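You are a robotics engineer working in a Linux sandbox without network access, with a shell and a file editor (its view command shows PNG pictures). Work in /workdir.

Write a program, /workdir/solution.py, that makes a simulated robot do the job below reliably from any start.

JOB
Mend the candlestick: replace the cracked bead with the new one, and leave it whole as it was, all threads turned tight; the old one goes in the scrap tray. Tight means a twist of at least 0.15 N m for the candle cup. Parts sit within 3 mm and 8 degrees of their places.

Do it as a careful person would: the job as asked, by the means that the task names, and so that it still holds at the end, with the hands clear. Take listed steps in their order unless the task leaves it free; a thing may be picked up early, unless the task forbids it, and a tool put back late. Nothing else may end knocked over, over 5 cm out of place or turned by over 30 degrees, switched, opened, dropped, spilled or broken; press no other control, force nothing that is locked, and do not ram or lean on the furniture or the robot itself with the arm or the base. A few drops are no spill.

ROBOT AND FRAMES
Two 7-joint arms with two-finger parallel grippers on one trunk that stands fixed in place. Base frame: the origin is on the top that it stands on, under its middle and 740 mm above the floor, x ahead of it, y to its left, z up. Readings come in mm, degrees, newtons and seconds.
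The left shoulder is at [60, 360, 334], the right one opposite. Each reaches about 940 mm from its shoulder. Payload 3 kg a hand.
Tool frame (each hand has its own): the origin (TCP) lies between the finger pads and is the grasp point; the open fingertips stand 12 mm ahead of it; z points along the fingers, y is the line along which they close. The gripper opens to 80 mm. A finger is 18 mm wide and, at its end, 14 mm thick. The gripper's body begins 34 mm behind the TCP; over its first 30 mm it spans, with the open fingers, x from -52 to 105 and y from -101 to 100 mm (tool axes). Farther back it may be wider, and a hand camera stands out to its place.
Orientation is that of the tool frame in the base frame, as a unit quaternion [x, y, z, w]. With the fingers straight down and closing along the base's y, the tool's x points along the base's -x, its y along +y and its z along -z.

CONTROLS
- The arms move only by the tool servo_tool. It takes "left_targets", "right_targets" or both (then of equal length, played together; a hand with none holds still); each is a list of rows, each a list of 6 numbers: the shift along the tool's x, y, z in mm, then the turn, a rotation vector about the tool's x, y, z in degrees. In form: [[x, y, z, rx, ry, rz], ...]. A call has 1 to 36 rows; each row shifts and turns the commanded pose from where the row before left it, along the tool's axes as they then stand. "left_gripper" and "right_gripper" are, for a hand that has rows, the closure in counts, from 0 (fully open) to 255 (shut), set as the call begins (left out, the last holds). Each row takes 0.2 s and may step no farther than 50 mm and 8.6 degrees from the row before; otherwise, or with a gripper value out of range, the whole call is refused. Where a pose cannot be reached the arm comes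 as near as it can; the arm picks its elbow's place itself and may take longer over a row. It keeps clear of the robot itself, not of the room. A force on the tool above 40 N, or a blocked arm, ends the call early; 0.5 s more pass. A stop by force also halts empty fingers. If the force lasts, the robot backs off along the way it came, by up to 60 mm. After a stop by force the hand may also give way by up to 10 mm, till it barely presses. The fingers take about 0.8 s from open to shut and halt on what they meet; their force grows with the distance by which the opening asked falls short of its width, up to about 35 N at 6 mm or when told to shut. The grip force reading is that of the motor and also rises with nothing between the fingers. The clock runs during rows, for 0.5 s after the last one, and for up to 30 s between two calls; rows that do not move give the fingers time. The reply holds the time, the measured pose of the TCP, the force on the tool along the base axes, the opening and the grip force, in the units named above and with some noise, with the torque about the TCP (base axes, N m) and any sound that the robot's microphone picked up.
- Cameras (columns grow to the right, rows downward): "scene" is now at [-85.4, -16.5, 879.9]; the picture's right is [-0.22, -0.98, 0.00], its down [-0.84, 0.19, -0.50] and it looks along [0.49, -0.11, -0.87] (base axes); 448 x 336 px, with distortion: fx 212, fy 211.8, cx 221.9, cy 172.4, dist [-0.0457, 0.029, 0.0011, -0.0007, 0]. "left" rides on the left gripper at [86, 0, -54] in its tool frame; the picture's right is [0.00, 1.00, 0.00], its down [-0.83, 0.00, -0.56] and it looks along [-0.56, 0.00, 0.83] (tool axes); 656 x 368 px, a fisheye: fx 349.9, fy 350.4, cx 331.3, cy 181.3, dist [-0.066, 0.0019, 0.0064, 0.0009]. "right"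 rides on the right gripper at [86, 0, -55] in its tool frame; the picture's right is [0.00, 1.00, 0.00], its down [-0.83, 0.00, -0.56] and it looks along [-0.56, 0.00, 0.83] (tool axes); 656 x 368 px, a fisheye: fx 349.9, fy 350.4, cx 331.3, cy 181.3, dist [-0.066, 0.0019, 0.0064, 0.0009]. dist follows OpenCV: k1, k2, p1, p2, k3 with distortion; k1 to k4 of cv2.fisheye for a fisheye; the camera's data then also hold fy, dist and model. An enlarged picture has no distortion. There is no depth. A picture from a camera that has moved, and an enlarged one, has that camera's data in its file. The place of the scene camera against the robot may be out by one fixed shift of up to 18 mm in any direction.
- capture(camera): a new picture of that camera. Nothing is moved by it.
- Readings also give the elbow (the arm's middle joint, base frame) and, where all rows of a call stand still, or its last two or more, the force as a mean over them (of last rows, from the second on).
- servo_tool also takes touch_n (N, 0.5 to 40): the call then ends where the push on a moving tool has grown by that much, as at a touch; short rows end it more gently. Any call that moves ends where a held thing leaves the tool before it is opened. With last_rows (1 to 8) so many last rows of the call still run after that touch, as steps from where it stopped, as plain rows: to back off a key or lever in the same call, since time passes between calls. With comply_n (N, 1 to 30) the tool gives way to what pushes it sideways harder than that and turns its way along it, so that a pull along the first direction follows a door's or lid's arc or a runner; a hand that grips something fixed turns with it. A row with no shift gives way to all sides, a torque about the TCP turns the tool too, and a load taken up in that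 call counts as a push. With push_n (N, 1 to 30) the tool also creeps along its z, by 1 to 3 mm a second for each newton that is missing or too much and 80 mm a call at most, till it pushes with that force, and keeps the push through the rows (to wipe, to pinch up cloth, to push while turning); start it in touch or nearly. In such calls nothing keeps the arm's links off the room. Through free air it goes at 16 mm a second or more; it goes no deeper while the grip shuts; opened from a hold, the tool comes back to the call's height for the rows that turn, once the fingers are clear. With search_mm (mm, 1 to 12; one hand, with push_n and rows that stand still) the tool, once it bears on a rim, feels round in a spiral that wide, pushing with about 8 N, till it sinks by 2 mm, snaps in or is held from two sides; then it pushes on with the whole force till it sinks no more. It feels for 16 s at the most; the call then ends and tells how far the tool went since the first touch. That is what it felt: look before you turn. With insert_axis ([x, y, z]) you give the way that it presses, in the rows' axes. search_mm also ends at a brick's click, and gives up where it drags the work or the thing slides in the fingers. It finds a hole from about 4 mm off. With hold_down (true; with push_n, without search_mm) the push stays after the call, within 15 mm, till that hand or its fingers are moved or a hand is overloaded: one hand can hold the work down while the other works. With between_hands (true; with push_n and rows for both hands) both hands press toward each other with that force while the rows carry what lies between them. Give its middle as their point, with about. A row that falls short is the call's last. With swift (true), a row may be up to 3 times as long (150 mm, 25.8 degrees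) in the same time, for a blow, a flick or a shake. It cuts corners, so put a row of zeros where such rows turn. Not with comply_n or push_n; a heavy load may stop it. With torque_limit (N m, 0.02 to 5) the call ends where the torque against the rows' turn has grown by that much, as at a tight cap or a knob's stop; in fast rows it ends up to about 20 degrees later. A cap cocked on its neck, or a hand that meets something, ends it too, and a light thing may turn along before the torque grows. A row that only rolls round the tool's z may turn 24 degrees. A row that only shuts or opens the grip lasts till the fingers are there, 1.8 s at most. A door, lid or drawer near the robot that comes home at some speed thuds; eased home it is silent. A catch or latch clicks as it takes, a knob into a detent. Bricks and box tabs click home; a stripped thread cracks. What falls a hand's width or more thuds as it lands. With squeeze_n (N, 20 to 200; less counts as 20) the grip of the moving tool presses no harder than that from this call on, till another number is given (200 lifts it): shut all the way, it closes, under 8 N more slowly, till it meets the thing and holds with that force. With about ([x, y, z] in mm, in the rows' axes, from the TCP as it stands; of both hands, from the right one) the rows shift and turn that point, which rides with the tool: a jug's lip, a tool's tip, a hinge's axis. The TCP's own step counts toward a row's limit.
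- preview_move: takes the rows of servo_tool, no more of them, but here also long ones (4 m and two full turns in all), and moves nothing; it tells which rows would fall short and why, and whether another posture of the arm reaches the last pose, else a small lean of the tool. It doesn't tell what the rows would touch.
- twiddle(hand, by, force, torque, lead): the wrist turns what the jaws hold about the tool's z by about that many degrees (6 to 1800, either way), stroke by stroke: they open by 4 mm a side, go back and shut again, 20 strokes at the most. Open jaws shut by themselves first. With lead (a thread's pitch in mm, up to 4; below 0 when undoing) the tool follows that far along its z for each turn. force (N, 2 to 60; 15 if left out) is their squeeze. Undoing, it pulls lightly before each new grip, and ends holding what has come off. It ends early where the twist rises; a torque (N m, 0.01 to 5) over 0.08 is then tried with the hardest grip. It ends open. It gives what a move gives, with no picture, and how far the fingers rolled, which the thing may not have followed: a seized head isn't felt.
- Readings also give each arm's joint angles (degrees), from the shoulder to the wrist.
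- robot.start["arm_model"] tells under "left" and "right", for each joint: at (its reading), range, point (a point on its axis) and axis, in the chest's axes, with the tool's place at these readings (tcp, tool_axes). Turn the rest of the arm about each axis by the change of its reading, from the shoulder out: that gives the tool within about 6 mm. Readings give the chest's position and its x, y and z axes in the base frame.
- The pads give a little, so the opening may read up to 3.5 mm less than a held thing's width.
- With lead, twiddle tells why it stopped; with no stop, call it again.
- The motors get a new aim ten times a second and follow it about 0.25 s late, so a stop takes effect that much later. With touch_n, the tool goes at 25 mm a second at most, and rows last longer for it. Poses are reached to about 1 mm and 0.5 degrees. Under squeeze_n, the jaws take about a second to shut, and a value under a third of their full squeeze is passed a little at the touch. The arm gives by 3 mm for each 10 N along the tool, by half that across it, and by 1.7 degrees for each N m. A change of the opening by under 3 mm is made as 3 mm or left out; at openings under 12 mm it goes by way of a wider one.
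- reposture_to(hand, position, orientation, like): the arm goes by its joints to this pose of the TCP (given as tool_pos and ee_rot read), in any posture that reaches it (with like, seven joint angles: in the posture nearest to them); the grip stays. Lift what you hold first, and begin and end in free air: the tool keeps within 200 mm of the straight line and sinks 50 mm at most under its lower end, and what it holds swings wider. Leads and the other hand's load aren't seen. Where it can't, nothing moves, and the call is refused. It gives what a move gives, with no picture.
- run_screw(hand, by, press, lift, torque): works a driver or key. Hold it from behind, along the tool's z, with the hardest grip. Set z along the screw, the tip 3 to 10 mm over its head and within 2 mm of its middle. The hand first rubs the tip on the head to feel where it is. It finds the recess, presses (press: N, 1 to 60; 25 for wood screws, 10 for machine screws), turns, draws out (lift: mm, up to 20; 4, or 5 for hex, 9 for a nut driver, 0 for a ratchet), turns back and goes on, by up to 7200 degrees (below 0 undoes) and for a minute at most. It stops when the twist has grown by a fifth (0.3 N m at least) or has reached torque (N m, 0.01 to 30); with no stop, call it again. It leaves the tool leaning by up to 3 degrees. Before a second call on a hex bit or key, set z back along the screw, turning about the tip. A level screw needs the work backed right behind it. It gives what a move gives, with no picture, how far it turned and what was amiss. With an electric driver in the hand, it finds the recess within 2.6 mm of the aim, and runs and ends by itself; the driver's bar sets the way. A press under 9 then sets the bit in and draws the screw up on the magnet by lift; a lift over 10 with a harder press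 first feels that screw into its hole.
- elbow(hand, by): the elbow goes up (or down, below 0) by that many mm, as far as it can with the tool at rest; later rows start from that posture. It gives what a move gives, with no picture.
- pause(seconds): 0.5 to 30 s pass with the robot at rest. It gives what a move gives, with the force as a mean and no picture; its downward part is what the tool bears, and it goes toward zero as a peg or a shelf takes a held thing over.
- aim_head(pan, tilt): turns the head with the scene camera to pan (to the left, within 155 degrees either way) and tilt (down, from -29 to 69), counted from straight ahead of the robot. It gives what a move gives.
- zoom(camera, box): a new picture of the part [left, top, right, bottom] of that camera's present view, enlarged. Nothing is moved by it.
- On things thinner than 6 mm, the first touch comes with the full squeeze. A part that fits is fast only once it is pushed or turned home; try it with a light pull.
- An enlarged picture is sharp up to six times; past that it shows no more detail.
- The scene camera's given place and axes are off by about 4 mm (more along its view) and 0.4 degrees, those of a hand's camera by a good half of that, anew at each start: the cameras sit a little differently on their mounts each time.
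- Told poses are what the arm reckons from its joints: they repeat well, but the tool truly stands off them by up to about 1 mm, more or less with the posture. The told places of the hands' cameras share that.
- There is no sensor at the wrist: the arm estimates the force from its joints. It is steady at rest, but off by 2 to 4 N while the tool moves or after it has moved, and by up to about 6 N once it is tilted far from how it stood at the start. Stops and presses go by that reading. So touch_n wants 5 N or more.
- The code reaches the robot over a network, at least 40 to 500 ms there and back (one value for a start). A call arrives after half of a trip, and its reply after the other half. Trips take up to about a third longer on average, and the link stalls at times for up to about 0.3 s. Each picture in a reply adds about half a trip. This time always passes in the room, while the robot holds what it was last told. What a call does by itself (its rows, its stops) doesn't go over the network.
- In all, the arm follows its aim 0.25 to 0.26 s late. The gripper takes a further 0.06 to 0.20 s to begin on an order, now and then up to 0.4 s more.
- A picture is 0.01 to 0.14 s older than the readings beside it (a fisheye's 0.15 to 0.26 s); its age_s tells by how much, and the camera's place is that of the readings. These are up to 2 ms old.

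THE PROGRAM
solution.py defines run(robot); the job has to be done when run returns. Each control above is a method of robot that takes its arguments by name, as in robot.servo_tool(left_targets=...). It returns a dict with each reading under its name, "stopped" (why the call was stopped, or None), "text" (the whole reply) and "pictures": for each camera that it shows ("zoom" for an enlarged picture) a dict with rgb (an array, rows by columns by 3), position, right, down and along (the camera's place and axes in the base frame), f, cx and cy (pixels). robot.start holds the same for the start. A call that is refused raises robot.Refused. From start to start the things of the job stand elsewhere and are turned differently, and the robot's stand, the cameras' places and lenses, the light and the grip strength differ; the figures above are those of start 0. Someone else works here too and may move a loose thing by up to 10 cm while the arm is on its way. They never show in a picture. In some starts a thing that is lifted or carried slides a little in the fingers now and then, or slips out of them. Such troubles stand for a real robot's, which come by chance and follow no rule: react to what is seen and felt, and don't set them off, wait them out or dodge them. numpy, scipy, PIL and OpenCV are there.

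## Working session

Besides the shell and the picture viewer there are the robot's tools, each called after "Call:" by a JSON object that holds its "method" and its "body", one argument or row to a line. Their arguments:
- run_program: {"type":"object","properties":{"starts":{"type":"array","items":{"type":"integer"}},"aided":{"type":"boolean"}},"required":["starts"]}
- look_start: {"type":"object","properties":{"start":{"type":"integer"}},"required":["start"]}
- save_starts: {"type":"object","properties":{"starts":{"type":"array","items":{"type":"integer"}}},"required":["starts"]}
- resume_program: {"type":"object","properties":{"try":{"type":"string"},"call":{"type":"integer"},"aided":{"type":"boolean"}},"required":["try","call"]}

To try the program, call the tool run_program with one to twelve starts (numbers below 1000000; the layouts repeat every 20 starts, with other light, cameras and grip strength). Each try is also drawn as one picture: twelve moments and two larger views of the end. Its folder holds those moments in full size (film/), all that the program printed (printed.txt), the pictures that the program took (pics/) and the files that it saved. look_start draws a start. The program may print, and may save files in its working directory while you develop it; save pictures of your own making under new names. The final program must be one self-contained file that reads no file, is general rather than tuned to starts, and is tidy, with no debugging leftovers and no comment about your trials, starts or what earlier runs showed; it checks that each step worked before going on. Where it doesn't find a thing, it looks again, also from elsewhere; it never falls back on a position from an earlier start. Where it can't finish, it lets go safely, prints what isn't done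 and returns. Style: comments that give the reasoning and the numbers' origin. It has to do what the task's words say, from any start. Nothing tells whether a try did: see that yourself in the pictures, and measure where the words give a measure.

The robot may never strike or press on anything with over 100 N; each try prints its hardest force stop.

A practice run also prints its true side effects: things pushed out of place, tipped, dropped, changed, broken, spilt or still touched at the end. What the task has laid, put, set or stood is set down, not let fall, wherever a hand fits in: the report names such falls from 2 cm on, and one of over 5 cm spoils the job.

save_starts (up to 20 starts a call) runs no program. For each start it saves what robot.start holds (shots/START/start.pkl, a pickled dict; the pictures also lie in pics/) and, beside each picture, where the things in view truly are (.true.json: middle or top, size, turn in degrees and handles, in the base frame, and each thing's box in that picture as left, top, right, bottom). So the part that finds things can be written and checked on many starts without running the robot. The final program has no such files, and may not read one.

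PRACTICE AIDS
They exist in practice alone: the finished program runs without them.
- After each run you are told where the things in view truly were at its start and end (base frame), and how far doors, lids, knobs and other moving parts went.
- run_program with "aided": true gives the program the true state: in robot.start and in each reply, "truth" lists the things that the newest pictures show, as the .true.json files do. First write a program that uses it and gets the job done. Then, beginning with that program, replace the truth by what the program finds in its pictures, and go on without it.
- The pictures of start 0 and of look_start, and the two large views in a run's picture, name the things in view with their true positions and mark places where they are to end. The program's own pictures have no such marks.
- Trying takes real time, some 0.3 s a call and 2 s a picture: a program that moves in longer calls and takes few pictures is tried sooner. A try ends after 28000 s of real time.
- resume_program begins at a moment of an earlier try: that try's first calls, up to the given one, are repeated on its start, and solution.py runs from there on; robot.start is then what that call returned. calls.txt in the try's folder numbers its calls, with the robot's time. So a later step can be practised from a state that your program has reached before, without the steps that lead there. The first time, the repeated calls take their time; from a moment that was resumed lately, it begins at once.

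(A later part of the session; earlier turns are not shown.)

```bash
cd /workdir; cat dev/p5_steps.py
```

```text
WHOLE = (NEW, YELLOW, CUP)
PITCH = 1.0  # of the cup's thread
LEAD_IN = 155.3  # the cup's height when it rests on the start of its thread; on the rod's tip it is 158
PUSH = 27.0  # the loose foot slips at 0.15 N m by its own weight, at about 0.4 N m under this push
FIRM = 20.0  # the most that is pressed without feedback: a stiff posture may make nearly twice that of it
STEADY = 16.0  # this push keeps the foot in its place while the thread runs free
STEP = 6.0  # degrees; once the cup is down, each such step adds 0.07 N m
TIGHT = 0.22  # the 0.15 N m that are asked for, and the error of a mean of six readings
CLEAR = np.array([420.0, 0.0, 300.0])  # where the hand ends, 120 mm over the tallest thing
PARKED = (35, -20, -75, 105, -20, 80, 0)  # the right arm leans away, the narrow side of its shoulder toward the work


class Job(Bench):
    """The steps of the job. Each one either does its part or raises a Setback."""

    def __init__(self, robot):
        super().__init__(robot)
        self.calibrated = self.scrapped = self.tight = self.done = False
        self.regrip = False  # the held part has to be set down and taken anew
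        self.twists = []  # the torque as read after each clockwise turn of the cup

    # The hand

    def clasp(self):
        stopped = self.arm.grip(0)
        log("clasp", self.arm.width)
        if stopped or not self.gripping():
            raise Setback(stopped or "the fingers shut on nothing")

    def hold(self, part, middle, axis=UP):
        """Notes that the part that was seen at this pose is now in the fingers, which centre it."""
        middle = (middle - self.arm.position) @ self.arm.rotation
        self.held = Held(part, np.array([middle[0], self.off_centre, middle[2]]), axis @ self.arm.rotation)
        self.regrip = False
        self.loose.pop(part, None)
        if part in self.stack:
            self.stack.remove(part)

    def release(self):
        self.held = None
        if self.arm.grip(OPEN):  # a stop by force halts the fingers too
            self.checked(self.arm.grip(OPEN))

    def held_middle(self):
        return self.arm.position + self.arm.rotation @ self.held.middle

    def calibrate(self):
        """Finds how the hand camera really sits from views of the foot and cup all round. The
        told pose is off by up to 4 mm, and the beads pass over the rod with only 1 mm to spare."""
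        self.hover()
        low, high = self.wrist_range()
        views = []
        for heading in np.linspace(high - (high - low) / 9, low, 3):
            self.checked(self.arm.roll_to(heading, opening=OPEN))
            views.append(self.watch_stick())
        self.reach(at_height(self.stick, CUP.seat + CUP.ahead), facing(yaw_of(self.arm.rotation)))
        views.append(self.look())

        def scene(x):
            for view in views:
                view.remount(x[:6])
            return [(view, part, self.stick + [*x[6:], part.seat], UP) for view in views for part in (FOOT, CUP)]

        x, shares = fit_outlines(scene, np.array([3, 3, 4, 0.3, 0.3, 0.3, 10, 10]))
        log("mount", x, shares)
        if np.median(shares) < 0.45:
            raise Setback("the views of the candlestick do not agree")
        self.mount, self.stick = x[:6], self.stick + [*x[6:], 0]
        # The table's colour is best taken from a view in which the lamp's glare doesn't clip it.
        self.wood = min((view.table_colour() for view in views), key=lambda wood: wood.max() > 235)
        self.calibrated = True

    # Parts on the table

    def coax(self, part, middle, goal):
        """Draws a part out of a tray's corner, where the fingers don't fit beside it. Their tips
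        stay 2.5 mm over the rim, and one of them pushes the part's upper half."""
        point, way = at_height(middle, TRAY[2] + 14.5), at_height(goal - middle, 0)
        rotation = self.plan(point + 10 * UP, but=part, cost=lambda rotation: 100 * abs(rotation[:, 0] @ unit(way)))
        self.travel(point + 40 * UP, rotation, opening=2 * part.radius + 5)
        self.reach(point, rotation)
        self.reach(point + rotation[:, 1] * (rotation[:, 1] @ way), rotation)
        self.loose[part] = at_height(self.arm.position, middle[2])
        log("coaxed", middle, self.loose[part])
        self.release()
        self.rise()

    def pick(self, part):
        middle, axis, view = self.locate(part)

        def cost(rotation):
            """A part that lies is gripped so that tilting the hand can stand it up."""
            own = axis @ rotation
            left = angle(facing(0, np.clip(plumb_tilt(own), *TILTS)) @ own, UP)
            return left + 10 * (not self.sits_well(part, part.ahead * UP, own))

        rotation = self.plan(middle, part.ahead, (0, TILTS[1], -25, TILTS[0]), part, cost)
        # Aslant, 6 mm keep the fingertips' corners off the table and the cup's flange between the pads.
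        ahead = part.ahead if angle(axis @ rotation, -UP) < 1 else 6.0
        tray = self.tray_under(middle)
        # A tray is seen only to about 4 mm, so failed tries count as a lack of room too.
        cramped = self.clearance(self.tcp_for(middle, rotation, ahead), rotation, part) < 3 or len(self.shunned) > 1
        if tray and cramped and flat(middle - tray[0]) > 15:
            self.coax(part, middle, tray[0])
            return
        lean = 0.1 if part.colour == "gold" and axis[2] < 0.99 else 0.0
        views = [view]
        for above in (70, 0):
            point = self.tcp_for(middle, rotation, ahead) + above * UP
            if above:
                self.travel(point, rotation, opening=OPEN)
            else:
                self.reach(point, rotation)
            # Views from several heights give the place by parallax, to about 0.3 mm.
            views.append(self.look())
            middle, axis, share = measure(views, part, middle, axis, np.diag([5, 5, 2]), lean, (5, 2, 1))
            log("pick", part.name, middle, axis, share)
            if share < 0.2:  # close up and in a tray's shade, most of a bead's rim looks grey
                raise Setback(f"the {part.name} is not where it lay")
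        self.arm.settle(self.tcp_for(middle, rotation, ahead), rotation)
        self.clasp()
        self.hold(part, middle, axis)

    def set_down(self, place):
        """Sets the held part down, as nearly upright as the hand can tilt, and sees where it stays."""
        part = self.held.part
        tilt = np.clip(plumb_tilt(self.held.axis), *TILTS)
        # The lesser tilts are for a tray, whose rim the gripper's body has to clear.
        tilts = sorted({tilt, max(tilt, -40), max(tilt, -35)})
        rotation = self.plan(at_height(place, self.floor(place) + part.half), self.held.middle[2], tilts)

        def resting():
            middle = at_height(place, self.floor(place) + part.lift(rotation @ self.held.axis))
            return middle - rotation @ self.held.middle

        self.travel(resting() + 45 * UP, rotation)  # over anything that may have come to lie there
        slack = 18  # a part that can't be made out in the fingers is set down by touch alone
        with suppress(Setback):
            self.see_held(self.look())
            slack = 6
        # The force reading may feign a touch, but hardly twice. A stop comes 0.3 s late, so the end is slow.
        for gap, pace in ((4, 5), (4, 5), (-5, 1.2)):
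            if self.arm.position[2] > resting()[2] + gap + 2:
                self.arm.move((resting() + gap * UP, rotation), pace=pace, touch_n=7)
                self.checked(None)
                log("lowered", self.arm.position - resting(), self.arm.read("wrist_force"))
        if self.arm.position[2] > resting()[2] + slack:
            raise Setback(f"something is under the {part.name}")
        self.loose[part] = self.held_middle()
        self.release()
        self.rise()
        self.locate(part)

    def discard(self):
        self.rise()
        near = self.scrap[0] if self.scrap else None
        _, self.scrap = self.search("scrap tray", near, lambda view: find_tray(view, True))
        if near is not None and flat(self.scrap[0] - near) < 25:  # else it may be partly out of view: the next step looks again
            self.set_down(self.scrap[0])
            self.scrapped = tray_gap(self.scrap, self.loose[CRACKED]) < -10

    # Parts on the rod

    def take_off(self, part):
        self.hover()
        # From above, the rod's tip would meet the palm before the pads got round the cracked bead.
        tilt, ahead = (-50, 4.0) if part is CRACKED else (0, part.ahead)
        rotation = self.plan(at_height(self.stick, part.seat), ahead, (tilt,), FOOT)
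        self.travel(self.tcp_for(at_height(self.stick, part.seat + 55), rotation, ahead), rotation, opening=OPEN)
        self.watch_stick()
        middle = at_height(self.stick, part.seat)
        self.reach(self.tcp_for(middle, rotation, ahead), rotation)
        self.arm.settle(self.tcp_for(middle, rotation, ahead), rotation)
        self.clasp()
        self.hold(part, middle)
        self.rise(ROD_TOP + part.half + 25, pace=10)
        self.see_held(self.look())

    def upright(self, rotation):
        """The rotation, leaned so that the held part's axis is plumb."""
        axis = rotation @ self.held.axis
        return turn(unit(np.cross(axis, UP) + 1e-12) * angle(axis, UP)) @ rotation

    def thread(self, rotation):
        """Lowers the held part over the rod's tip, as far as it goes. Returns whether it went on."""
        part = self.held.part

        def pose(height):
            aim = self.upright(rotation)
            return at_height(self.stick, height) - aim @ self.held.middle, aim

        self.travel(*pose(ROD_TOP + part.half + 7))
        self.see_held(self.watch_stick())
        self.arm.settle(*pose(ROD_TOP + part.half + 4))
        # A bead goes to its seat, or till the rod's tip is 2.5 mm from the palm; it slides the rest.
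        by_palm = ROD_TOP - (PALM - 2.5 + self.held.middle[2]) / abs(self.held.axis[2])
        home, slack = (LEAD_IN, 1.2) if part is CUP else (max(part.seat, by_palm), 3.0)
        # 12 N push a part that is up to 2 mm off down the tip's chamfer; else the hand feels round.
        stopped = self.arm.move(pose(max(by_palm, home - 8)), pace=3, touch_n=12)
        self.checked(None)
        log("thread", self.held_middle() - self.stick, home, stopped and stopped[:70])
        if self.held_middle()[2] > home + slack:
            self.arm.play([STILL] * 2, push_n=12, search_mm=4, insert_axis=(-UP @ self.arm.rotation).tolist())
            self.checked(None)
            self.arm.press(-12)
            log("felt", self.held_middle() - self.stick)
        self.watch_stick()
        return self.held_middle()[2] < home + slack and flat(self.held_middle() - self.stick) < 5

    def put_on(self):
        part = self.held.part
        self.see_held(self.hover())
        if not self.sits_well(*self.held):
            return
        if part is CUP:
            low, high = self.wrist_range()
            rotation = facing(self.arm.bearing(self.stick) + high)
        else:
            rotation = self.plan(at_height(self.stick, part.seat + 10), part.ahead, (plumb_tilt(self.held.axis),), FOOT)
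        if not (self.thread(rotation) or self.thread(rotation)):
            raise Setback(f"the {part.name} does not go on the rod")
        self.held = None
        self.stack.append(part)
        if part is CUP:
            # Only its thread holds the cup, so it gets its first stroke before the fingers open.
            self.stroke(high - low, 6)
            if self.comes_off():
                raise Setback("the cup's thread did not take")
        self.release()
        if part is not CUP and self.check_rod(part, part.seat) is None:
            raise Setback(f"the {part.name} is not on its seat")

    # The cup's thread

    def wrist_range(self):
        """The headings between which the hand, now over the candlestick, can roll clear of the robot."""
        def free(heading):
            rotation = facing(self.arm.bearing(self.stick) + heading)
            return self.arm.can_reach([(at_height(self.stick, z), rotation) for z in (TRAVEL, CUP.seat + CUP.ahead)])

        low, high = (next(filter(free, order), 0) for order in (HEADINGS, reversed(HEADINGS)))
        if high - low < 75:
            raise OutOfReach("the hand has no room to turn the cup")
        return low, high

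    def cup_height(self, view, expected):
        height = self.on_rod(view, CUP, expected)
        if height is None:
            raise Setback("the cup is not on the rod")
        return height

    def come_to_cup(self):
        """Brings the open fingers round the cup. Returns its height and the wrist's range."""
        height = self.cup_height(self.hover(), (CUP.seat + LEAD_IN) / 2)
        low, high = self.wrist_range()
        rotation = facing(yaw_of(self.arm.rotation))
        self.reach(self.tcp_for(at_height(self.stick, height), rotation, CUP.ahead), rotation)
        return height, low, high

    def take_cup(self, heading, height):
        """Winds the open hand back to a heading and grips the cup, wherever the last stroke has
        left the foot. Returns the cup's height."""
        self.checked(self.arm.roll_to(heading, opening=OPEN))
        height = self.cup_height(self.watch_stick(), height)
        rotation = facing(self.arm.bearing(self.stick) + heading)
        self.arm.settle(self.tcp_for(at_height(self.stick, height), rotation, CUP.ahead), rotation)
        self.clasp()
        return height

    def roll_cup(self, rows):
        return self.arm.play(rows, about=[0, self.off_centre, 0])

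    def stroke(self, degrees, push):
        """Turns the cup, clockwise above nought, leaning on it so that the foot stays put."""
        self.checked(self.arm.press(push))
        self.checked(self.roll_cup(roll_rows(degrees, min(23.5, abs(degrees) / 6))))
        if degrees > 0:
            self.twists.append(self.arm.read("torque")[2])
        log("stroke", degrees, self.arm.read("wrist_force"), self.arm.read("torque")[2])
        self.checked(self.arm.press(PITCH * degrees / 360 / GIVE - push))

    def comes_off(self):
        """Tries the cup with a pull of 5 mm. If it is free, and so now held, the bead under it stays
        behind; if not, either the arm gives or the whole candlestick comes along."""
        before = self.arm.position[2]
        self.checked(self.arm.play([[0, 0, -1, 0, 0, 0]] * 5 + [STILL]))
        bead = self.on_rod(self.look(), YELLOW, YELLOW.seat + 2) or YELLOW.seat
        free = (self.arm.position[2] - before) - (bead - YELLOW.seat) > 2.5
        log("pull", self.arm.position[2] - before, bead, self.arm.read("wrist_force"))
        if free:
            self.hold(CUP, self.arm.position + self.arm.rotation @ [0, 0, CUP.ahead])
        else:
            self.checked(self.arm.play([[0, 0, 1.25, 0, 0, 0]] * 4))
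        return free

    def unscrew(self):
        height, low, high = self.come_to_cup()
        for strokes in range(12 * 360 // (high - low)):  # twice the turns that the thread has
            height = self.take_cup(low, height)
            # A cup that has dropped back onto the rod may be loose already, and would drag the foot round.
            if strokes == 0 and height > LEAD_IN - 0.7 and self.comes_off():
                break
            if height < CUP.seat + 1:  # it may still be tight, so the turn begins slowly and under a firm push
                self.stroke(-45, FIRM)
            self.stroke(self.arm.heading() - high, STEADY)
            height += PITCH * (high - low) / 360
            if height > LEAD_IN - 1 and self.comes_off():
                break
            self.release()
        else:
            raise Setback("the cup does not come off")
        self.rise(pace=8)
        self.see_held(self.watch_stick())

    def twist(self):
        """How much the last six readings exceed those of the free thread. Each is off by about
        0.09 N m, anew after each move, so only a mean over several steps tells."""
        return np.mean(self.twists[-6:]) - np.median(self.twists[:-6]) if len(self.twists) > 11 else 0.0

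    def tighten(self, span):
        """Turns the gripped cup step by step under the whole push, till it is fast or the wrist is at its end."""
        self.checked(self.arm.press(STEADY))
        for _ in range(int(span / STEP)):
            # Each step makes up half of the push that is lacking; push_n would overshoot on so stiff a thing.
            lacking = PUSH - self.arm.read("wrist_force")[2]
            self.checked(self.roll_cup([self.arm.press_row(np.clip(lacking / 2, -6, 6)) + [0, 0, 0, 0, 0, STEP]]))
            self.twists.append(self.arm.read("torque")[2])
            log("step", self.arm.heading(), self.twists[-1], self.twist(), self.arm.read("wrist_force"), self.arm.position)
            if self.twist() > TIGHT:
                break
        self.checked(self.arm.press(-PUSH))
        log("eased", self.arm.read("wrist_force"))

    def screw_down(self):
        height, low, high = self.come_to_cup()
        slow = 0  # degrees turned in steps
        for _ in range(12 * 360 // (high - low)):
            expected, height = height, self.take_cup(high, height)
            # The height is seen to about 0.3 mm, which is 110 degrees: so much is left for the steps.
            free = min(high - low, 360 * (height - CUP.seat) / PITCH - 130)
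            if free > 60 and height < expected + 0.6:
                self.stroke(free, STEADY)
                height -= PITCH * free / 360
            else:
                self.tighten(high - low)
                slow += high - low
            self.release()
            if slow and self.twist() > TIGHT:
                self.tight = self.cup_height(self.watch_stick(), height) < CUP.seat + 2
                log("twist", self.twist(), self.tight)
                if not self.tight:  # fast, but not down: it is cocked, and has to be started anew
                    self.unscrew()
                return
            if slow > 800 and height < CUP.seat + 0.45:
                raise Unfinished("the foot slips before the cup is tight")
        raise Setback("the cup does not go down")

    # The whole job

    def inspect(self):
        """A last look at the scrap tray and at the candlestick."""
        place, _, _ = self.locate(CRACKED)
        self.scrapped = tray_gap(self.scrap, place) < -10
        height = self.check_rod(CUP, CUP.seat)
        self.tight = height is not None and height < CUP.seat + 2
        self.done = self.scrapped and self.tight

    def step(self):
        """Does what comes next, going by where the parts are."""
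        missing = [part for part in WHOLE if part not in self.stack]
        if not self.calibrated:
            self.calibrate()
        elif self.held and self.held.part is CRACKED:
            self.discard()
        elif self.held and self.held.part is missing[0] and not self.regrip and self.sits_well(*self.held):
            self.put_on()
        elif self.held:
            self.set_down(self.free_spot())
        elif CRACKED in self.stack and CUP in self.stack:
            self.unscrew()
        elif CRACKED in self.stack:
            self.take_off(self.stack[-1])
        elif not self.scrapped:
            self.pick(CRACKED)
        elif missing:
            self.pick(missing[0])
        elif not self.tight:
            self.screw_down()
        else:
            self.inspect()

    def take_stock(self):
        """After a setback: frees the hand, and sees where the candlestick and the part in question are."""
        self.shunned.append(self.arm.heading())
        if self.held and self.gripping():
            self.regrip = True
            self.rise(pace=10)
            self.hover()
            return
        lost = self.held and self.held.part
        if lost:
            self.loose[lost] = self.held_middle()
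            if all(part.seat < lost.seat for part in self.stack) and flat(self.loose[lost] - self.stick) < 30:
                self.stack.append(lost)  # it may well have fallen onto the rod
        self.release()
        self.arm.call("pause", seconds=2)  # for what has fallen to come to rest
        self.rise()
        if self.calibrated and self.stack:
            top = self.stack[-1]
            if self.check_rod(top, (top.seat + LEAD_IN) / 2 if top is CUP else top.seat) is None:
                lost = self.stack.pop()
                self.loose[lost] = self.stick
            else:
                self.loose.pop(top, None)
        else:
            self.hover()
        if lost in self.loose:
            self.locate(lost)

    def mend(self):
        self.survey()
        with suppress(self.robot.Refused):  # it has no part in the job, and only makes room
            Arm(self.robot, "right").fold(PARKED)
        setbacks, shaken = 0, False
        for _ in range(90):  # 14 steps do it when nothing goes wrong
            try:
                if shaken:
                    self.take_stock()
                else:
                    self.step()
                    if not self.held:
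                        self.shunned = []
                shaken = False
            except (Setback, self.robot.Refused, ValueError) as why:  # the last is a fit that has run wild
                print(f"Setback: {why}")
                log("SETBACK", repr(why))
                shaken = True
                setbacks += 7 if "blocked" in str(why) else 1  # an arm that meets the room doesn't keep trying
            if self.done or setbacks > 20:
                break
        if not self.done:
            raise Unfinished("too much has gone wrong")

    def withdraw(self):
        """Sets down what is still in the hand, and takes the hand clear."""
        with suppress(Setback, Unfinished, self.robot.Refused):
            if self.held and self.gripping():
                self.set_down(self.free_spot())
        with suppress(Setback, self.robot.Refused):
            if self.held and self.gripping():
                self.arm.move((at_height(self.arm.position, 12), self.arm.rotation), pace=5, touch_n=6)
            self.release()
            self.travel(CLEAR, self.plan(CLEAR))

    def undone(self):
        left = [f"the {part.name} is not on the rod" for part in WHOLE if part not in self.stack]
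        left += ["the cracked bead is not in the scrap tray"] * (not self.scrapped)
        return "; ".join(left + ["the cup is not tight"] * (not self.tight)) or "the last check"


def run(robot):
    job = Job(robot)
    try:
        job.mend()
        print("The candlestick is mended.")
    except Unfinished as why:
        print(f"Stopped, since {why}. Not done: {job.undone()}.")
    finally:
        job.withdraw()
```

```bash
cd /workdir; cat dev/corner.py dev/debug.py dev/build.sh; for s in 102 103; do echo == $s; grep -v "veto\| clasp \| step \| stroke " runs/021_start$s/log.txt | sed 's/||.*//' | cut -c1-200 | head -70; done
```

```text
# ---- test build only: puts the new bead into corners of its tray and picks it from there ----
def _corner(self):
    self.survey()
    with suppress(self.robot.Refused):
        Arm(self.robot, "right").fold(PARKED)
    self.calibrate()
    rng = np.random.default_rng(int(self.robot.start["pictures"]["scene"]["rgb"].sum()))
    for k in range(5):
        for tries in range(8):
            try:
                if not self.held: self.pick(NEW)
                if self.held: break
                self.shunned = []
            except Setback as why:
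                log("SETBACK", repr(why)); self.take_stock()
        else:
            raise Unfinished("staged pick failed")
        self.shunned = []
        self.rise(); self.see_held(self.look()); log("PICKED after", tries)
        if k == 4: break
        T = [x for x in _LAST["truth"] if x["name"] == "spares tray"]
        if T: tray = (np.array([*T[0]["centre"][:2], 0.0]), T[0]["yaw"])
        sign = rng.choice([-1, 1], 2)
        spot = tray[0] + turn(tray[1] * UP) @ [sign[0] * (42 - rng.uniform(0, 12)), sign[1] * (32 - rng.uniform(0, 12)), 0]
        log("STAGE corner", spot, tray, self.spares)
        point = at_height(spot, 37)
        rotation = self.plan(point + 20 * UP, but=NEW)
        self.travel(point + 30 * UP, rotation); self.reach(point, rotation)
        self.loose[NEW] = at_height(spot, 20)
        self.release(); self.rise()
Job.mend = _corner


# ---- debug harness (not part of the final program) ----
import time as _time
_LAST = {}
def _fmt(v):
    if isinstance(v, (np.ndarray, list, tuple)):
        return "[" + " ".join(_fmt(x) for x in v) + "]"
    if isinstance(v, (float, np.floating)):
        return f"{v:.2f}"
    return str(v)
def log(*a):
    t = ""
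    if "truth" in _LAST:
        T = {x["name"]: x for x in _LAST["truth"] if "centre" in x}
        t = " ||" + "".join(f" {k}{[int(v) for v in T[n]['centre']]}y{T[n]['yaw']:.0f}" + (f"t{T[n]['tilt']}" if T[n]["tilt"] else "")
                            for k, n in (("F", "candlestick foot"), ("C", "candle cup"), ("Y", "large yellow bead"), ("K", "cracked bead"), ("N", "new bead")) if n in T).replace(" ", " ").replace(", ", ",")
    with open("log.txt", "a") as f:
        f.write(f"{_LAST.get('n', 0)} {_LAST.get('time_s', 0)} " + " ".join(_fmt(x) for x in a) + t + "\n")
class _Spy:
    def __init__(self, robot):
        self._r, self.start, self.Refused = robot, robot.start, robot.Refused
    def __getattr__(self, name):
        def call(**given):
            reply = getattr(self._r, name)(**given)
            _LAST["n"] = _LAST.get("n", 0) + 1
            if name == "preview_move":
                if "fall short" in reply["text"]: log("veto", reply["text"][26:130])
                return reply
            _LAST.update(reply)
            if "search_mm" in given: log("search:", reply["text"].split("time_s")[0][:400].replace("\n", " "))
            odd = [l[:160] for l in reply["text"].split("\n") if any(w in l for w in ("heard", "out of reach", "short by", "left the tool", "passed its limit", "blocked"))]
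            if odd: log("!!", name, odd, reply.get("left_joint angles"))
            return reply
        return call
_run = run
def run(robot):
    _run(_Spy(robot))
    print("cpu", round(_time.process_time(), 1))
#!/bin/sh
# build.sh [extra files]: the program with the debug harness
cd /workdir; cat dev/p1_vision.py dev/p2_find.py dev/p3_arm.py dev/p4_job.py dev/p5_steps.py "$@" dev/debug.py > solution.py; python3 -c "import ast;ast.parse(open('solution.py').read())"
== 102
2 0 survey 504.00 [210.26 -48.66 0.00] [[240.00 180.00 0.00] 66] [[348.00 -248.00 0.00] 60] [340.86 -245.22 20.00] 
4 3.3 plan [210.26 -48.66 195.00] 31.83 15.00 -0.00 [7.50 3.40 3.20 118.00 -0.20 58.70 10.80] 
7 6.7 plan [220.93 -37.64 195.00] 32.00 15.00 -0.00 [37.40 -7.30 33.10 148.70 6.60 37.50 10.10] 
19 15.5 mount [-0.99 1.61 -1.05 -0.09 0.16 0.15 -0.53 1.39] [0.79 0.75 0.80 0.78 0.79 0.76 0.81 0.80] 
20 15.5 plan [340.86 -245.22 195.00] 48.00 -180.00 -0.00 [52.00 -2.10 16.10 150.60 1.20 31.40 -180.80] 
22 18.0 sight new bead [341.76 -233.47 19.92] [0.00 0.00 1.00] 1.00 [1.00] 
23 18.0 plan [341.76 -233.47 19.92] 46.55 -150.00 -0.00 [54.10 29.60 12.60 98.50 -7.60 52.90 -175.70] 
25 20.5 pick new bead [341.19 -231.80 17.46] [0.00 0.00 1.00] 1.00 
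27 24.3 pick new bead [341.32 -232.20 18.25] [0.00 0.00 1.00] 0.30 
33 30.9 held new bead [[0.09 0.41 2.97] [-0.22 0.07] 0.82] [[0.47 0.46 2.60] [-0.22 0.07] 0.79] 
33 30.9 PICKED after 0 
33 30.9 STAGE corner [345.67 -283.89 0.00] [[341.00 -234.00 0.00] 58.00] [[348.00 -248.00 0.00] 60] 
34 30.9 plan [345.67 -283.89 57.00] 47.99 -150.00 -0.00 [56.10 27.10 9.40 102.10 -5.30 51.30 -146.60] 
39 38.3 plan [345.67 -283.89 195.00] 47.99 -150.00 -0.00 [59.20 35.60 8.60 88.00 -5.90 56.70 -146.60] 
41 39.3 sight new bead [347.22 -278.25 19.93] [0.00 0.00 1.00] 1.00 [1.00] 
42 39.3 plan [347.22 -278.25 19.93] 23.47 -150.00 -0.00 [59.10 35.70 8.60 87.90 -5.90 56.80 -146.60] 
44 41.0 pick new bead [346.54 -277.49 18.66] [0.00 0.00 1.00] 0.96 
45 44.8 SETBACK Setback("stopped in row 16 (left hand): the force on the tool changed by as much as was asked; the commanded pose now lies on the row's line, as far along as the tool got") 
49 50.1 plan [222.94 -38.23 195.00] 30.19 -105.00 -0.00 [58.40 34.80 9.00 89.50 -6.20 55.70 -146.90] 
51 52.3 on_rod cup [0.02 -0.12 148.76] 0.63 
52 52.3 plan [347.22 -278.25 195.00] 47.99 -105.00 -0.00 [58.30 -7.00 9.70 149.50 1.40 37.60 -105.70] 
54 54.6 sight new bead [347.77 -280.16 19.94] [0.00 0.00 1.00] 1.00 [1.00] 
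55 54.6 plan [347.77 -280.16 19.94] 9.74 30.00 -0.00 [60.60 34.90 6.50 88.90 -4.40 56.70 -102.60] 
57 59.7 pick new bead [347.58 -280.38 19.36] [0.00 0.00 1.00] 0.99 
58 63.2 SETBACK Setback("stopped in row 14 (left hand): the force on the tool changed by as much as was asked; the commanded pose now lies on the row's line, as far along as the tool got") 
62 68.5 plan [222.50 -37.78 195.00] 30.20 75.00 -0.00 [78.10 36.10 -15.30 88.30 10.80 57.00 24.00] 
64 70.7 on_rod cup [0.03 -0.29 149.01] 0.54 
65 70.7 plan [347.77 -280.16 195.00] 47.99 75.00 -0.00 [89.90 -7.50 -22.50 149.60 -4.80 37.60 78.90] 
67 73.0 sight new bead [349.19 -280.93 16.00] [0.00 0.00 1.00] 1.00 [1.00] 
68 73.0 plan [349.19 -280.93 16.00] 12.28 -15.00 -0.00 [82.40 36.60 -20.60 88.70 14.30 57.20 66.90] 
70 77.1 pick new bead [347.62 -280.97 18.33] [0.00 0.00 1.00] 1.00 
71 80.5 SETBACK Setback("stopped in row 14 (left hand): the force on the tool changed by as much as was asked; the commanded pose now lies on the row's line, as far along as the tool got") 
75 85.7 plan [221.32 -37.61 195.00] 30.19 -60.00 -0.00 [69.00 35.40 -3.80 88.00 2.50 57.00 -16.20] 
77 87.9 on_rod cup [0.07 -0.05 149.60] 0.55 
78 87.9 plan [349.19 -280.93 195.00] 47.99 -60.00 -0.00 [64.20 -7.10 3.70 150.20 0.50 36.50 -60.50] 
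80 90.3 sight new bead [347.28 -282.32 16.01] [0.00 0.00 1.00] 1.00 [1.00] 
81 90.3 plan [347.28 -282.32 16.01] 9.43 -15.00 -0.00 [65.90 35.50 -0.20 87.90 0.20 57.00 -60.00] 
83 93.1 pick new bead [347.83 -281.65 18.48] [0.00 0.00 1.00] 1.00 
84 96.8 SETBACK Setback("stopped in row 15 (left hand): the force on the tool changed by as much as was asked; the commanded pose now lies on the row's line, as far along as the tool got") 
88 102.0 plan [221.32 -37.44 195.00] 30.20 -60.00 -0.00 [71.60 35.50 -7.10 88.20 4.90 56.20 -17.90] 
90 104.2 on_rod cup [0.23 -0.16 149.62] 0.68 
91 104.2 plan [347.28 -282.32 195.00] 48.00 -60.00 -0.00 [70.10 -7.10 -2.20 150.00 -0.70 37.10 -59.40] 
93 106.5 sight new bead [348.99 -284.62 16.01] [0.00 0.00 1.00] 1.00 [1.00] 
94 106.5 plan [348.99 -284.62 16.01] 11.97 -15.00 -0.00 [69.20 35.50 -4.10 87.80 2.80 57.00 -61.70] 
96 109.4 pick new bead [348.54 -284.45 18.39] [0.00 0.00 1.00] 1.00 
97 113.0 SETBACK Setback("stopped in row 15 (left hand): the force on the tool changed by as much as was asked; the commanded pose now lies on the row's line, as far along as the tool got") 
101 118.3 plan [221.50 -37.57 195.00] 30.19 -60.00 -0.00 [75.50 36.60 -12.10 87.00 8.70 57.00 -19.70] 
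103 120.5 on_rod cup [0.14 -0.12 149.93] 0.67 
104 120.5 plan [348.99 -284.62 195.00] 47.99 -60.00 -0.00 [73.40 -7.20 -5.60 149.80 -1.40 37.30 -59.10] 
106 123.0 sight new bead [347.82 -285.23 16.02] [0.00 0.00 1.00] 1.00 [1.00] 
107 123.0 plan [347.82 -285.23 16.02] 5.10 -15.00 -0.00 [72.70 36.10 -8.60 87.30 6.10 57.20 -63.30] 
109 125.9 pick new bead [348.60 -284.20 18.07] [0.00 0.00 1.00] 1.00 
110 129.5 SETBACK Setback("stopped in row 15 (left hand): the force on the tool changed by as much as was asked; the commanded pose now lies on the row's line, as far along as the tool got") 
114 134.8 plan [221.97 -37.51 195.00] 30.20 -60.00 -0.00 [77.90 36.60 -15.10 87.60 10.80 56.80 -21.10] 
116 137.0 on_rod cup [0.06 -0.06 150.26] 0.80 
117 137.0 plan [347.82 -285.23 195.00] 48.00 -60.00 -0.00 [76.80 -7.10 -8.90 149.60 -2.10 37.40 -58.30] 
119 139.3 sight new bead [348.77 -286.38 16.01] [0.00 0.00 1.00] 1.00 [1.00] 
120 139.3 plan [348.77 -286.38 16.01] 2.47 -15.00 -0.00 [74.70 36.50 -11.10 87.00 7.80 57.50 -64.60] 
122 142.2 pick new bead [349.30 -285.79 18.22] [0.00 0.00 1.00] 1.00 
123 145.8 SETBACK Setback("stopped in row 15 (left hand): the force on the tool changed by as much as was asked; the commanded pose now lies on the row's line, as far along as the tool got") 
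127 151.1 plan [221.66 -37.64 195.00] 30.19 -60.00 -0.00 [80.70 37.60 -18.70 86.60 13.50 57.50 -22.20] 
129 153.5 on_rod cup [0.21 -0.15 149.47] 0.70 
130 153.5 plan [348.77 -286.38 195.00] 48.00 -60.00 -0.00 [80.80 -7.10 -13.10 149.60 -3.00 37.50 -57.60] 
132 155.8 sight new bead [349.84 -288.60 16.02] [0.00 0.00 1.00] 1.00 [1.00] 
133 155.8 plan [349.84 -288.60 16.02] 9.67 -180.00 -0.00 [78.10 37.00 -15.30 86.60 11.00 57.80 -66.10] 
135 160.5 pick new bead [350.65 -286.96 20.12] [0.00 0.00 1.00] 0.82 
136 163.8 SETBACK Setback("stopped in row 13 (left hand): the force on the tool changed by as much as was asked; the commanded pose now lies on the row's line, as far along as the tool got") 
140 169.1 plan [221.59 -37.82 195.00] 28.99 -105.00 -0.00 [60.20 36.70 7.10 86.00 -5.00 57.70 -177.40] 
142 171.9 on_rod cup [0.03 -0.14 148.74] 0.88 
144 172.7 plan [420.00 0.00 300.00] 48.00 -105.00 -0.00 [63.20 -6.90 4.80 149.60 1.10 37.50 -105.90] 
== 103
2 0 survey 568.00 [238.13 -47.32 0.00] [[308.00 272.00 0.00] 126] [[340.00 -292.00 0.00] 6] [341.44 -298.32 20.00] 
4 3.4 plan [238.13 -47.32 195.00] 31.94 15.00 -0.00 [8.60 -15.40 7.50 135.00 2.30 60.20 14.70] 
16 14.8 mount [0.02 1.18 -1.33 0.15 0.33 0.20 -1.67 -0.64] [0.78 0.79 0.81 0.95 0.80 0.74 0.82 0.79] 
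17 14.8 plan [341.44 -298.32 195.00] 46.78 -180.00 -0.00 [45.30 -0.10 21.70 148.00 -0.30 32.40 -178.90] 
19 17.4 sight new bead [323.99 -297.70 19.94] [0.00 0.00 1.00] 1.00 [1.00] 
20 17.4 plan [323.99 -297.70 19.94] 41.08 -150.00 -0.00 [53.20 38.90 17.60 84.00 -12.90 59.30 -172.70] 
22 19.9 pick new bead [323.54 -297.15 19.19] [0.00 0.00 1.00] 1.00 
24 23.8 pick new bead [323.59 -297.22 19.53] [0.00 0.00 1.00] 0.55 
30 30.2 held new bead [[-0.90 0.01 5.72] [-0.08 -0.23] 0.86] [[-0.44 0.00 5.32] [-0.08 -0.23] 0.84] 
30 30.2 PICKED after 0 
30 30.2 STAGE corner [306.30 -329.57 0.00] [[323.00 -297.00 0.00] 97.00] [[340.00 -292.00 0.00] 6] 
31 30.2 plan [306.30 -329.57 57.00] 43.55 -150.00 -0.00 [56.90 37.00 14.20 86.40 -10.20 58.00 -144.60] 
36 37.5 plan [306.30 -329.57 195.00] 43.56 -150.00 -0.00 [59.90 41.70 14.20 78.50 -10.80 61.20 -144.30] 
38 38.5 sight new bead [304.69 -328.51 16.00] [0.00 0.00 1.00] 1.00 [1.00] 
39 38.5 plan [304.69 -328.51 16.00] -1.58 -45.00 15.00 [59.90 42.00 14.20 78.00 -10.80 61.40 -144.40] 
41 43.0 pick new bead [305.40 -329.56 19.50] [0.00 0.00 1.00] 0.98 
42 46.5 SETBACK Setback("stopped in row 14 (left hand): the force on the tool changed by as much as was asked; the commanded pose now lies on the row's line, as far along as the tool got") 
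46 51.7 plan [232.81 -49.14 195.00] 30.20 -90.00 -0.00 [64.80 35.40 4.50 91.40 12.30 43.60 -55.50] 
48 54.1 on_rod cup [0.06 -0.13 148.76] 1.00 
49 54.1 plan [304.69 -328.51 195.00] 43.86 -90.00 -0.00 [60.90 -4.70 6.40 146.90 0.90 37.80 -90.30] 
51 56.7 sight new bead [305.32 -329.93 16.01] [0.00 0.00 1.00] 1.00 [1.00] 
52 56.7 plan [305.32 -329.93 16.01] -3.50 -45.00 15.00 [66.00 40.60 6.20 79.30 -5.00 60.30 -87.20] 
54 59.6 pick new bead [305.57 -329.74 19.23] [0.00 0.00 1.00] 0.99 
55 63.2 SETBACK Setback("stopped in row 15 (left hand): the force on the tool changed by as much as was asked; the commanded pose now lies on the row's line, as far along as the tool got") 
59 68.5 plan [233.84 -48.87 195.00] 30.20 -90.00 -0.00 [64.00 35.60 5.50 90.90 11.60 44.00 -55.00] 
61 70.9 on_rod cup [0.05 -0.12 148.96] 1.00 
62 70.9 plan [305.32 -329.93 195.00] 43.55 -90.00 -0.00 [58.50 -4.60 8.50 147.00 1.40 37.60 -91.40] 
64 73.5 sight new bead [304.35 -329.84 16.01] [0.00 0.00 1.00] 1.00 [1.00] 
65 73.5 plan [304.35 -329.84 16.01] -9.70 -45.00 15.00 [64.70 41.30 7.70 78.10 -5.70 61.30 -87.10] 
67 76.4 pick new bead [305.35 -329.69 19.49] [0.00 0.00 1.00] 0.99 
68 79.9 SETBACK Setback("stopped in row 14 (left hand): the force on the tool changed by as much as was asked; the commanded pose now lies on the row's line, as far along as the tool got") 
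72 85.2 plan [233.24 -48.79 195.00] 30.20 0.00 -0.00 [63.40 35.50 6.30 91.30 10.60 43.50 -54.20] 
74 87.6 on_rod cup [-0.05 -0.02 148.97] 1.00 
75 87.6 plan [304.35 -329.84 195.00] 43.64 0.00 -0.00 [71.40 -4.80 -4.50 147.50 -0.70 36.80 0.40] 
77 90.2 sight new bead [305.80 -329.75 16.01] [0.00 0.00 1.00] 1.00 [1.00] 
78 90.2 plan [305.80 -329.75 16.01] -21.22 -45.00 15.00 [72.70 41.30 -3.10 78.10 2.60 60.90 -1.10] 
80 93.1 pick new bead [305.32 -329.17 19.44] [0.00 0.00 1.00] 0.91 
81 96.7 SETBACK Setback("stopped in row 15 (left hand): the force on the tool changed by as much as was asked; the commanded pose now lies on the row's line, as far along as the tool got") 
85 102.1 plan [231.79 -49.13 195.00] 30.21 -90.00 -0.00 [57.90 36.10 12.80 91.40 5.10 42.90 -51.50] 
87 104.5 on_rod cup [0.07 -0.14 148.84] 1.00 
88 104.5 plan [305.80 -329.75 195.00] 43.56 -90.00 -0.00 [49.40 -5.00 18.00 147.10 2.80 37.60 -92.10] 
90 107.0 sight new bead [302.75 -330.63 16.00] [0.00 0.00 1.00] 1.00 [1.00] 
91 107.0 plan [302.75 -330.63 16.00] -19.41 -45.00 15.00 [59.50 41.90 14.90 78.40 -11.20 61.10 -84.10] 
93 109.9 pick new bead [303.49 -330.52 18.62] [0.00 0.00 1.00] 1.00 
94 113.5 SETBACK Setback("stopped in row 15 (left hand): the force on the tool changed by as much as was asked; the commanded pose now lies on the row's line, as far along as the tool got") 
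98 118.8 plan [233.24 -49.48 195.00] 30.21 -90.00 -0.00 [56.80 36.60 14.40 90.60 3.40 43.70 -50.30] 
100 121.2 on_rod cup [0.05 -0.10 149.07] 1.00 
101 121.2 plan [302.75 -330.63 195.00] 43.60 -90.00 -0.00 [47.90 -4.80 19.20 147.00 2.90 37.60 -92.30] 
103 123.8 sight new bead [302.57 -330.85 16.00] [0.00 0.00 1.00] 1.00 [1.00] 
104 123.8 plan [302.57 -330.85 16.00] -26.27 -45.00 15.00 [58.60 42.10 16.50 78.20 -12.80 61.40 -83.50] 
106 126.7 pick new bead [303.45 -330.70 18.95] [0.00 0.00 1.00] 0.99 
107 130.3 SETBACK Setback("stopped in row 15 (left hand): the force on the tool changed by as much as was asked; the commanded pose now lies on the row's line, as far along as the tool got") 
111 135.6 plan [233.42 -49.38 195.00] 30.20 -90.00 -0.00 [55.10 36.80 16.40 90.80 2.40 43.30 -49.60] 
113 138.0 on_rod cup [0.07 -0.14 148.86] 1.00 
114 138.0 plan [302.57 -330.85 195.00] 43.57 -90.00 -0.00 [43.10 -5.10 24.20 147.20 3.40 37.50 -92.50] 
116 140.6 sight new bead [303.17 -331.46 16.01] [0.00 0.00 1.00] 1.00 [1.00] 
117 140.6 plan [303.17 -331.46 16.01] -33.98 -45.00 15.00 [56.50 42.80 19.50 77.90 -14.80 61.70 -82.40] 
119 143.5 pick new bead [303.31 -331.42 17.00] [0.00 0.00 1.00] 1.00 
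120 147.0 SETBACK Setback("stopped in row 14 (left hand): the force on the tool changed by as much as was asked; the commanded pose now lies on the row's line, as far along as the tool got") 
124 152.3 plan [233.62 -49.06 195.00] 30.21 -90.00 -0.00 [53.40 36.90 18.50 91.40 0.30 43.00 -48.60] 
126 154.7 on_rod cup [0.06 -0.13 148.86] 1.00 
127 154.7 plan [303.17 -331.46 195.00] 43.40 -90.00 -0.00 [40.50 -5.30 27.10 147.10 3.50 37.60 -92.00] 
129 157.3 sight new bead [302.21 -330.17 16.01] [0.00 0.00 1.00] 1.00 [1.00] 
130 157.3 plan [302.21 -330.17 16.01] -43.86 -45.00 15.00 [55.00 43.40 21.60 77.50 -16.40 62.40 -81.80] 
132 160.1 pick new bead [303.35 -330.12 19.05] [0.00 0.00 1.00] 0.99 
133 164.0 SETBACK Setback("stopped in row 15 (left hand): the force on the tool changed by as much as was asked; the commanded pose now lies on the row's line, as far along as the tool got") 
137 169.3 plan [232.12 -47.42 195.00] 30.21 -90.00 -0.00 [51.60 37.40 20.60 91.10 -1.30 43.20 -47.60] 
139 171.7 on_rod cup [0.06 -0.13 148.83] 1.00 
141 172.6 plan [420.00 0.00 300.00] 48.00 -90.00 -0.00 [37.60 -5.70 30.00 147.60 4.50 37.20 -93.10] 
```

```bash
cd /workdir; cat dev/lib.py dev/sheet.py; ls runs/021_start102/pics | head -40; ls runs/021_start103/pics | head -30; grep -c . runs/021_start107/log.txt; grep -v " clasp \| step \| stroke " runs/021_start107/log.txt | sed 's/||.*//' | cut -c1-200 | awk '{k=$3" "$4" "$5" "$6" "$7" "$8; if($3=="veto"){c++; if(c%25==1)print} else print}' | head -60
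```

```text
import sys,glob,json,numpy as np,cv2
sys.path.insert(0,'/workdir/dev')
from cam import load
def log(*a): pass
for f in ('p1_vision','p2_find','p3_arm','p4_job'): exec(open(f'/workdir/dev/{f}.py').read())
def pic(run,n): return load(f'/workdir/runs/{run}/pics/{n:03d}_left.png')
def pics(run): return sorted(int(f.split('/')[-1].split('_')[0]) for f in glob.glob(f'/workdir/runs/{run}/pics/*_left.png'))
def mount_of(run):
    l=[l for l in open(f'/workdir/runs/{run}/log.txt') if ' mount ' in l][-1]
    return np.array(l.split('[')[1].split(']')[0].split(),float)[:6]
def draw(view,items,s=2,reach=2):
    im=cv2.resize(view.picture['rgb'][...,::-1],None,fx=s,fy=s,interpolation=cv2.INTER_CUBIC)
    for part,c,a in items:
        fr=frame_about(a); loc,_=part.limb((view.eye-c)@fr)
        for u in view.project(c+loc@fr.T): cv2.circle(im,tuple(np.round((u+.5)*s-.5).astype(int)),0,(255,0,0),-1)
        _,uv,_,_=view.edges(part,c,a,reach)
        for u in uv: cv2.circle(im,tuple(np.round((u+.5)*s-.5).astype(int)),0,(0,255,0),-1)
    return im
import pickle
def tool_pose(run,view):
    st=load(f'/workdir/runs/{run}/pics/000_left.png'); S=pickle.load(open(f'/workdir/shots/{int(run.split("start")[1])%20}/start.pkl','rb'))
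    R0=Rotation.from_quat(S['left_ee_rot']).as_matrix(); ax=camera_axes(st); tic=((np.array(S['left_tool_pos'])-st['position'])@ax, ax.T@R0)
    ax=camera_axes(view.picture); return view.picture['position']+ax@tic[0], ax@tic[1]
import sys,cv2,numpy as np
# sheet.py out run pic1 pic2 ... [--crop x0,y0,x1,y1] [--cols n] [--scale s]
a=sys.argv[1:]; crop=None; cols=2; scale=1
def opt(n):
    global a
    if n in a:
        i=a.index(n); v=a[i+1]; a=a[:i]+a[i+2:]; return v
c=opt('--crop'); crop=c and list(map(int,c.split(','))); cols=int(opt('--cols') or 2); scale=float(opt('--scale') or 1)
out,run=a[:2]; ims=[]
for n in a[2:]:
    if '_start' in n: run=n; continue
    im=cv2.imread(f'/workdir/runs/{run}/pics/{n if "_" in n else n+"_left"}.png')
    if crop: im=im[crop[1]:crop[3],crop[0]:crop[2]]
    im=cv2.resize(im,None,fx=scale,fy=scale,interpolation=cv2.INTER_CUBIC); cv2.putText(im,n,(3,14),0,.5,(255,255,255)); ims.append(im)
h=max(i.shape[0] for i in ims); w=max(i.shape[1] for i in ims)
ims=[cv2.copyMakeBorder(i,0,h-i.shape[0],0,w-i.shape[1],0) for i in ims]
while len(ims)%cols: ims.append(0*ims[0])
cv2.imwrite(out,np.vstack([np.hstack(ims[i:i+cols]) for i in range(0,len(ims),cols)]))
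000_left.json
000_left.png
000_right.json
000_right.png
000_scene.json
000_scene.png
001_scene.json
001_scene.png
002_zoom.json
002_zoom.png
007_left.json
007_left.png
010_left.json
010_left.png
014_left.json
014_left.png
016_left.json
016_left.png
019_left.json
019_left.png
021_left.json
021_left.png
024_left.json
024_left.png
028_left.json
028_left.png
031_left.json
031_left.png
038_left.json
038_left.png
047_left.json
047_left.png
050_left.json
050_left.png
059_left.json
059_left.png
062_left.json
062_left.png
066_left.json
066_left.png
000_left.json
000_left.png
000_right.json
000_right.png
000_scene.json
000_scene.png
001_scene.json
001_scene.png
002_zoom.json
002_zoom.png
007_left.json
007_left.png
011_left.json
011_left.png
013_left.json
013_left.png
016_left.json
016_left.png
018_left.json
018_left.png
021_left.json
021_left.png
025_left.json
025_left.png
028_left.json
028_left.png
035_left.json
035_left.png
044_left.json
044_left.png
410
2 0 survey 556.00 [283.91 -106.16 0.00] [[292.00 140.00 0.00] 78] [[380.00 -316.00 0.00] 12] [379.99 -322.70 20.00] 
4 3.3 plan [283.91 -106.16 195.00] 31.80 15.00 -0.00 [14.30 8.60 5.90 103.00 -0.90 68.40 20.50] 
16 14.9 mount [1.60 0.79 -2.53 0.19 -0.14 0.06 -0.41 -1.02] [0.79 0.73 0.78 0.80 0.80 0.73 0.82 0.80] 
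17 14.9 plan [379.99 -322.70 195.00] 39.18 -180.00 -0.00 [19.80 12.50 43.30 135.30 -14.60 36.50 -169.90] 
19 17.6 sight new bead [374.04 -309.99 19.93] [0.00 0.00 1.00] 1.00 [1.00] 
20 17.6 plan [374.04 -309.99 19.93] 41.99 -180.00 -0.00 [43.60 50.80 33.00 69.00 -27.10 67.60 -167.80] 
22 19.6 pick new bead [373.26 -309.33 19.41] [0.00 0.00 1.00] 1.00 
24 23.5 pick new bead [373.32 -309.57 20.10] [0.00 0.00 1.00] 0.68 
30 30.2 held new bead [[-0.38 -0.30 6.19] [0.16 0.04] 0.88] [[0.16 -0.30 5.72] [0.16 0.04] 0.86] 
30 30.2 PICKED after 0 
30 30.2 STAGE corner [345.33 -275.50 0.00] [[374.00 -309.00 0.00] 100.00] [[380.00 -316.00 0.00] 12] 
31 30.2 plan [345.33 -275.50 57.00] 47.99 -180.00 -0.00 [41.20 48.10 34.50 74.50 -27.50 65.50 -166.70] 
36 37.5 plan [345.33 -275.50 195.00] 47.98 -180.00 -0.00 [36.60 40.20 36.80 89.30 -26.60 59.60 -165.60] 
38 38.6 sight new bead [338.29 -272.97 21.93] [-0.47 0.19 0.86] 1.00 [1.00] 
39 38.6 plan [338.29 -272.97 195.00] 44.09 -90.00 -0.00 [36.80 40.20 36.70 89.10 -26.50 59.70 -165.00] 
41 42.1 sight new bead [338.04 -272.40 21.97] [-0.48 0.22 0.85] 1.00 [1.00] 
41 42.1 both [[338.12 -272.62 21.81] [-0.48 0.22 0.85] 1.00] 
42 42.1 plan [338.12 -272.62 21.81] -1.37 -105.00 -25.00 [48.60 35.00 21.40 91.40 -14.20 56.50 -82.00] 
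44 44.8 pick new bead [337.82 -272.17 21.18] [-0.48 0.22 0.85] 1.00 
46 48.5 pick new bead [337.63 -272.23 21.20] [-0.48 0.22 0.85] 0.78 
52 59.1 held new bead [[-0.09 0.16 8.56] [-2.10 -16.72] 0.51] [[2.76 0.84 6.05] [-2.10 -16.72] 0.75] 
52 59.1 PICKED after 0 
52 59.1 STAGE corner [409.26 -339.27 0.00] [[377.00 -309.00 0.00] 102.00] [[380.00 -316.00 0.00] 12] 
53 59.1 plan [409.26 -339.27 57.00] 33.63 -105.00 -0.00 [60.60 32.40 12.80 95.60 -39.80 55.20 -75.60] 
58 67.0 plan [409.26 -339.27 195.00] 33.65 -105.00 -0.00 [51.80 56.00 21.70 55.00 -18.40 71.70 -98.40] 
60 68.1 sight new bead [422.02 -347.95 19.95] [0.00 0.00 1.00] 1.00 [1.00] 
61 68.1 plan [422.02 -347.95 19.95] -323.52 -15.00 15.00 [52.10 55.80 21.30 55.30 -18.80 71.80 -97.60] 
62 68.1 veto : row 6 (row 6: the arm is stretched; short by 7.0 mm and 0.0 degrees; another posture of the arm reache 
80 68.1 SETBACK OutOfReach("a place is out of the arm's reach") 
83 73.1 plan [284.46 -95.66 195.00] 30.22 -60.00 -0.00 [52.10 55.80 21.30 55.20 -18.80 71.80 -97.60] 
85 75.5 on_rod cup [-0.25 0.17 148.78] 0.60 
92 75.5 veto : row 6 (row 6: the arm is stretched; short by 6.0 mm and 0.0 degrees; another posture of the arm reache 
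105 75.5 plan [422.02 -347.95 260.00] 44.42 -150.00 -34.00 [42.20 5.20 21.30 134.80 -2.50 40.40 -58.60] 
107 80.2 sight new bead [422.37 -348.89 19.97] [0.00 0.00 1.00] 1.00 [1.00] 
116 80.2 plan [422.37 -348.89 19.97] -22.54 -75.00 15.00 [48.20 38.90 21.40 83.60 -50.50 38.90 -116.30] 
121 80.2 veto : row 7 (row 7: the arm is stretched; short by 8.0 mm and 0.0 degrees; another posture of the arm reache 
135 80.2 SETBACK OutOfReach("a place is out of the arm's reach") 
138 85.8 plan [284.81 -96.57 195.00] 28.41 -60.00 -0.00 [48.20 38.90 21.40 83.60 -50.50 38.90 -116.20] 
140 89.0 on_rod cup [-0.19 0.13 149.54] 0.28 
142 91.2 on_rod cup [-0.07 0.25 148.74] 0.72 
153 91.2 veto : row 8 (row 8: the arm is stretched; short by 6.0 mm and 0.0 degrees; another posture of the arm reache 
162 91.2 plan [422.37 -348.89 260.00] 31.00 -150.00 -34.00 [48.30 5.30 15.40 134.80 -2.30 40.00 76.70] 
164 99.3 sight new bead [422.23 -348.45 19.98] [0.00 0.00 1.00] 1.00 [1.00] 
175 99.3 plan [422.23 -348.45 19.98] -16.04 -105.00 -25.00 [42.80 40.60 29.10 83.20 -56.60 41.20 -114.00] 
182 99.3 veto : row 9 (row 9: the arm is stretched; short by 8.0 mm and 0.0 degrees; another posture of the arm reache 
194 99.3 SETBACK OutOfReach("a place is out of the arm's reach") 
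197 105.0 plan [285.02 -96.58 195.00] 28.41 -60.00 -0.00 [42.90 40.60 29.10 83.20 -56.60 41.20 -113.90] 
199 108.2 on_rod cup [-0.14 0.13 149.11] 0.78 
212 108.2 veto : row 6 (row 6: the arm is stretched; short by 6.0 mm and 0.0 degrees; another posture of the arm reache 
219 108.2 plan [422.23 -348.45 260.00] 28.42 -150.00 -34.00 [30.20 5.90 33.30 134.80 -5.00 40.10 -56.80] 
221 112.9 sight new bead [422.81 -349.06 19.98] [0.00 0.00 1.00] 1.00 [1.00] 
232 112.9 plan [422.81 -349.06 19.98] -14.29 -105.00 -25.00 [42.20 41.10 29.90 82.80 -56.80 41.70 -114.10] 
241 112.9 veto : row 6 (row 6: the arm is stretched; short by 8.0 mm and 0.0 degrees; another posture of the arm reache 
251 112.9 SETBACK OutOfReach("a place is out of the arm's reach") 
254 118.7 plan [284.15 -95.90 195.00] 28.41 -60.00 -0.00 [42.20 41.10 29.90 82.90 -56.80 41.70 -114.00] 
256 121.9 on_rod cup [-0.17 0.15 149.00] 0.78 
271 121.9 veto : row 6 (row 6: the arm is stretched; short by 7.0 mm and 0.0 degrees; another posture of the arm reache 
276 121.9 plan [422.81 -349.06 260.00] 25.36 -105.00 -34.00 [29.30 6.00 34.30 134.90 -5.00 40.10 -56.80] 
278 125.8 sight new bead [421.85 -349.54 15.99] [0.00 0.00 1.00] 1.00 [1.00] 
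279 125.8 plan [421.85 -349.54 15.99] -2.65 -60.00 15.00 [58.50 53.40 22.20 54.40 -53.30 77.60 -82.20] 
```

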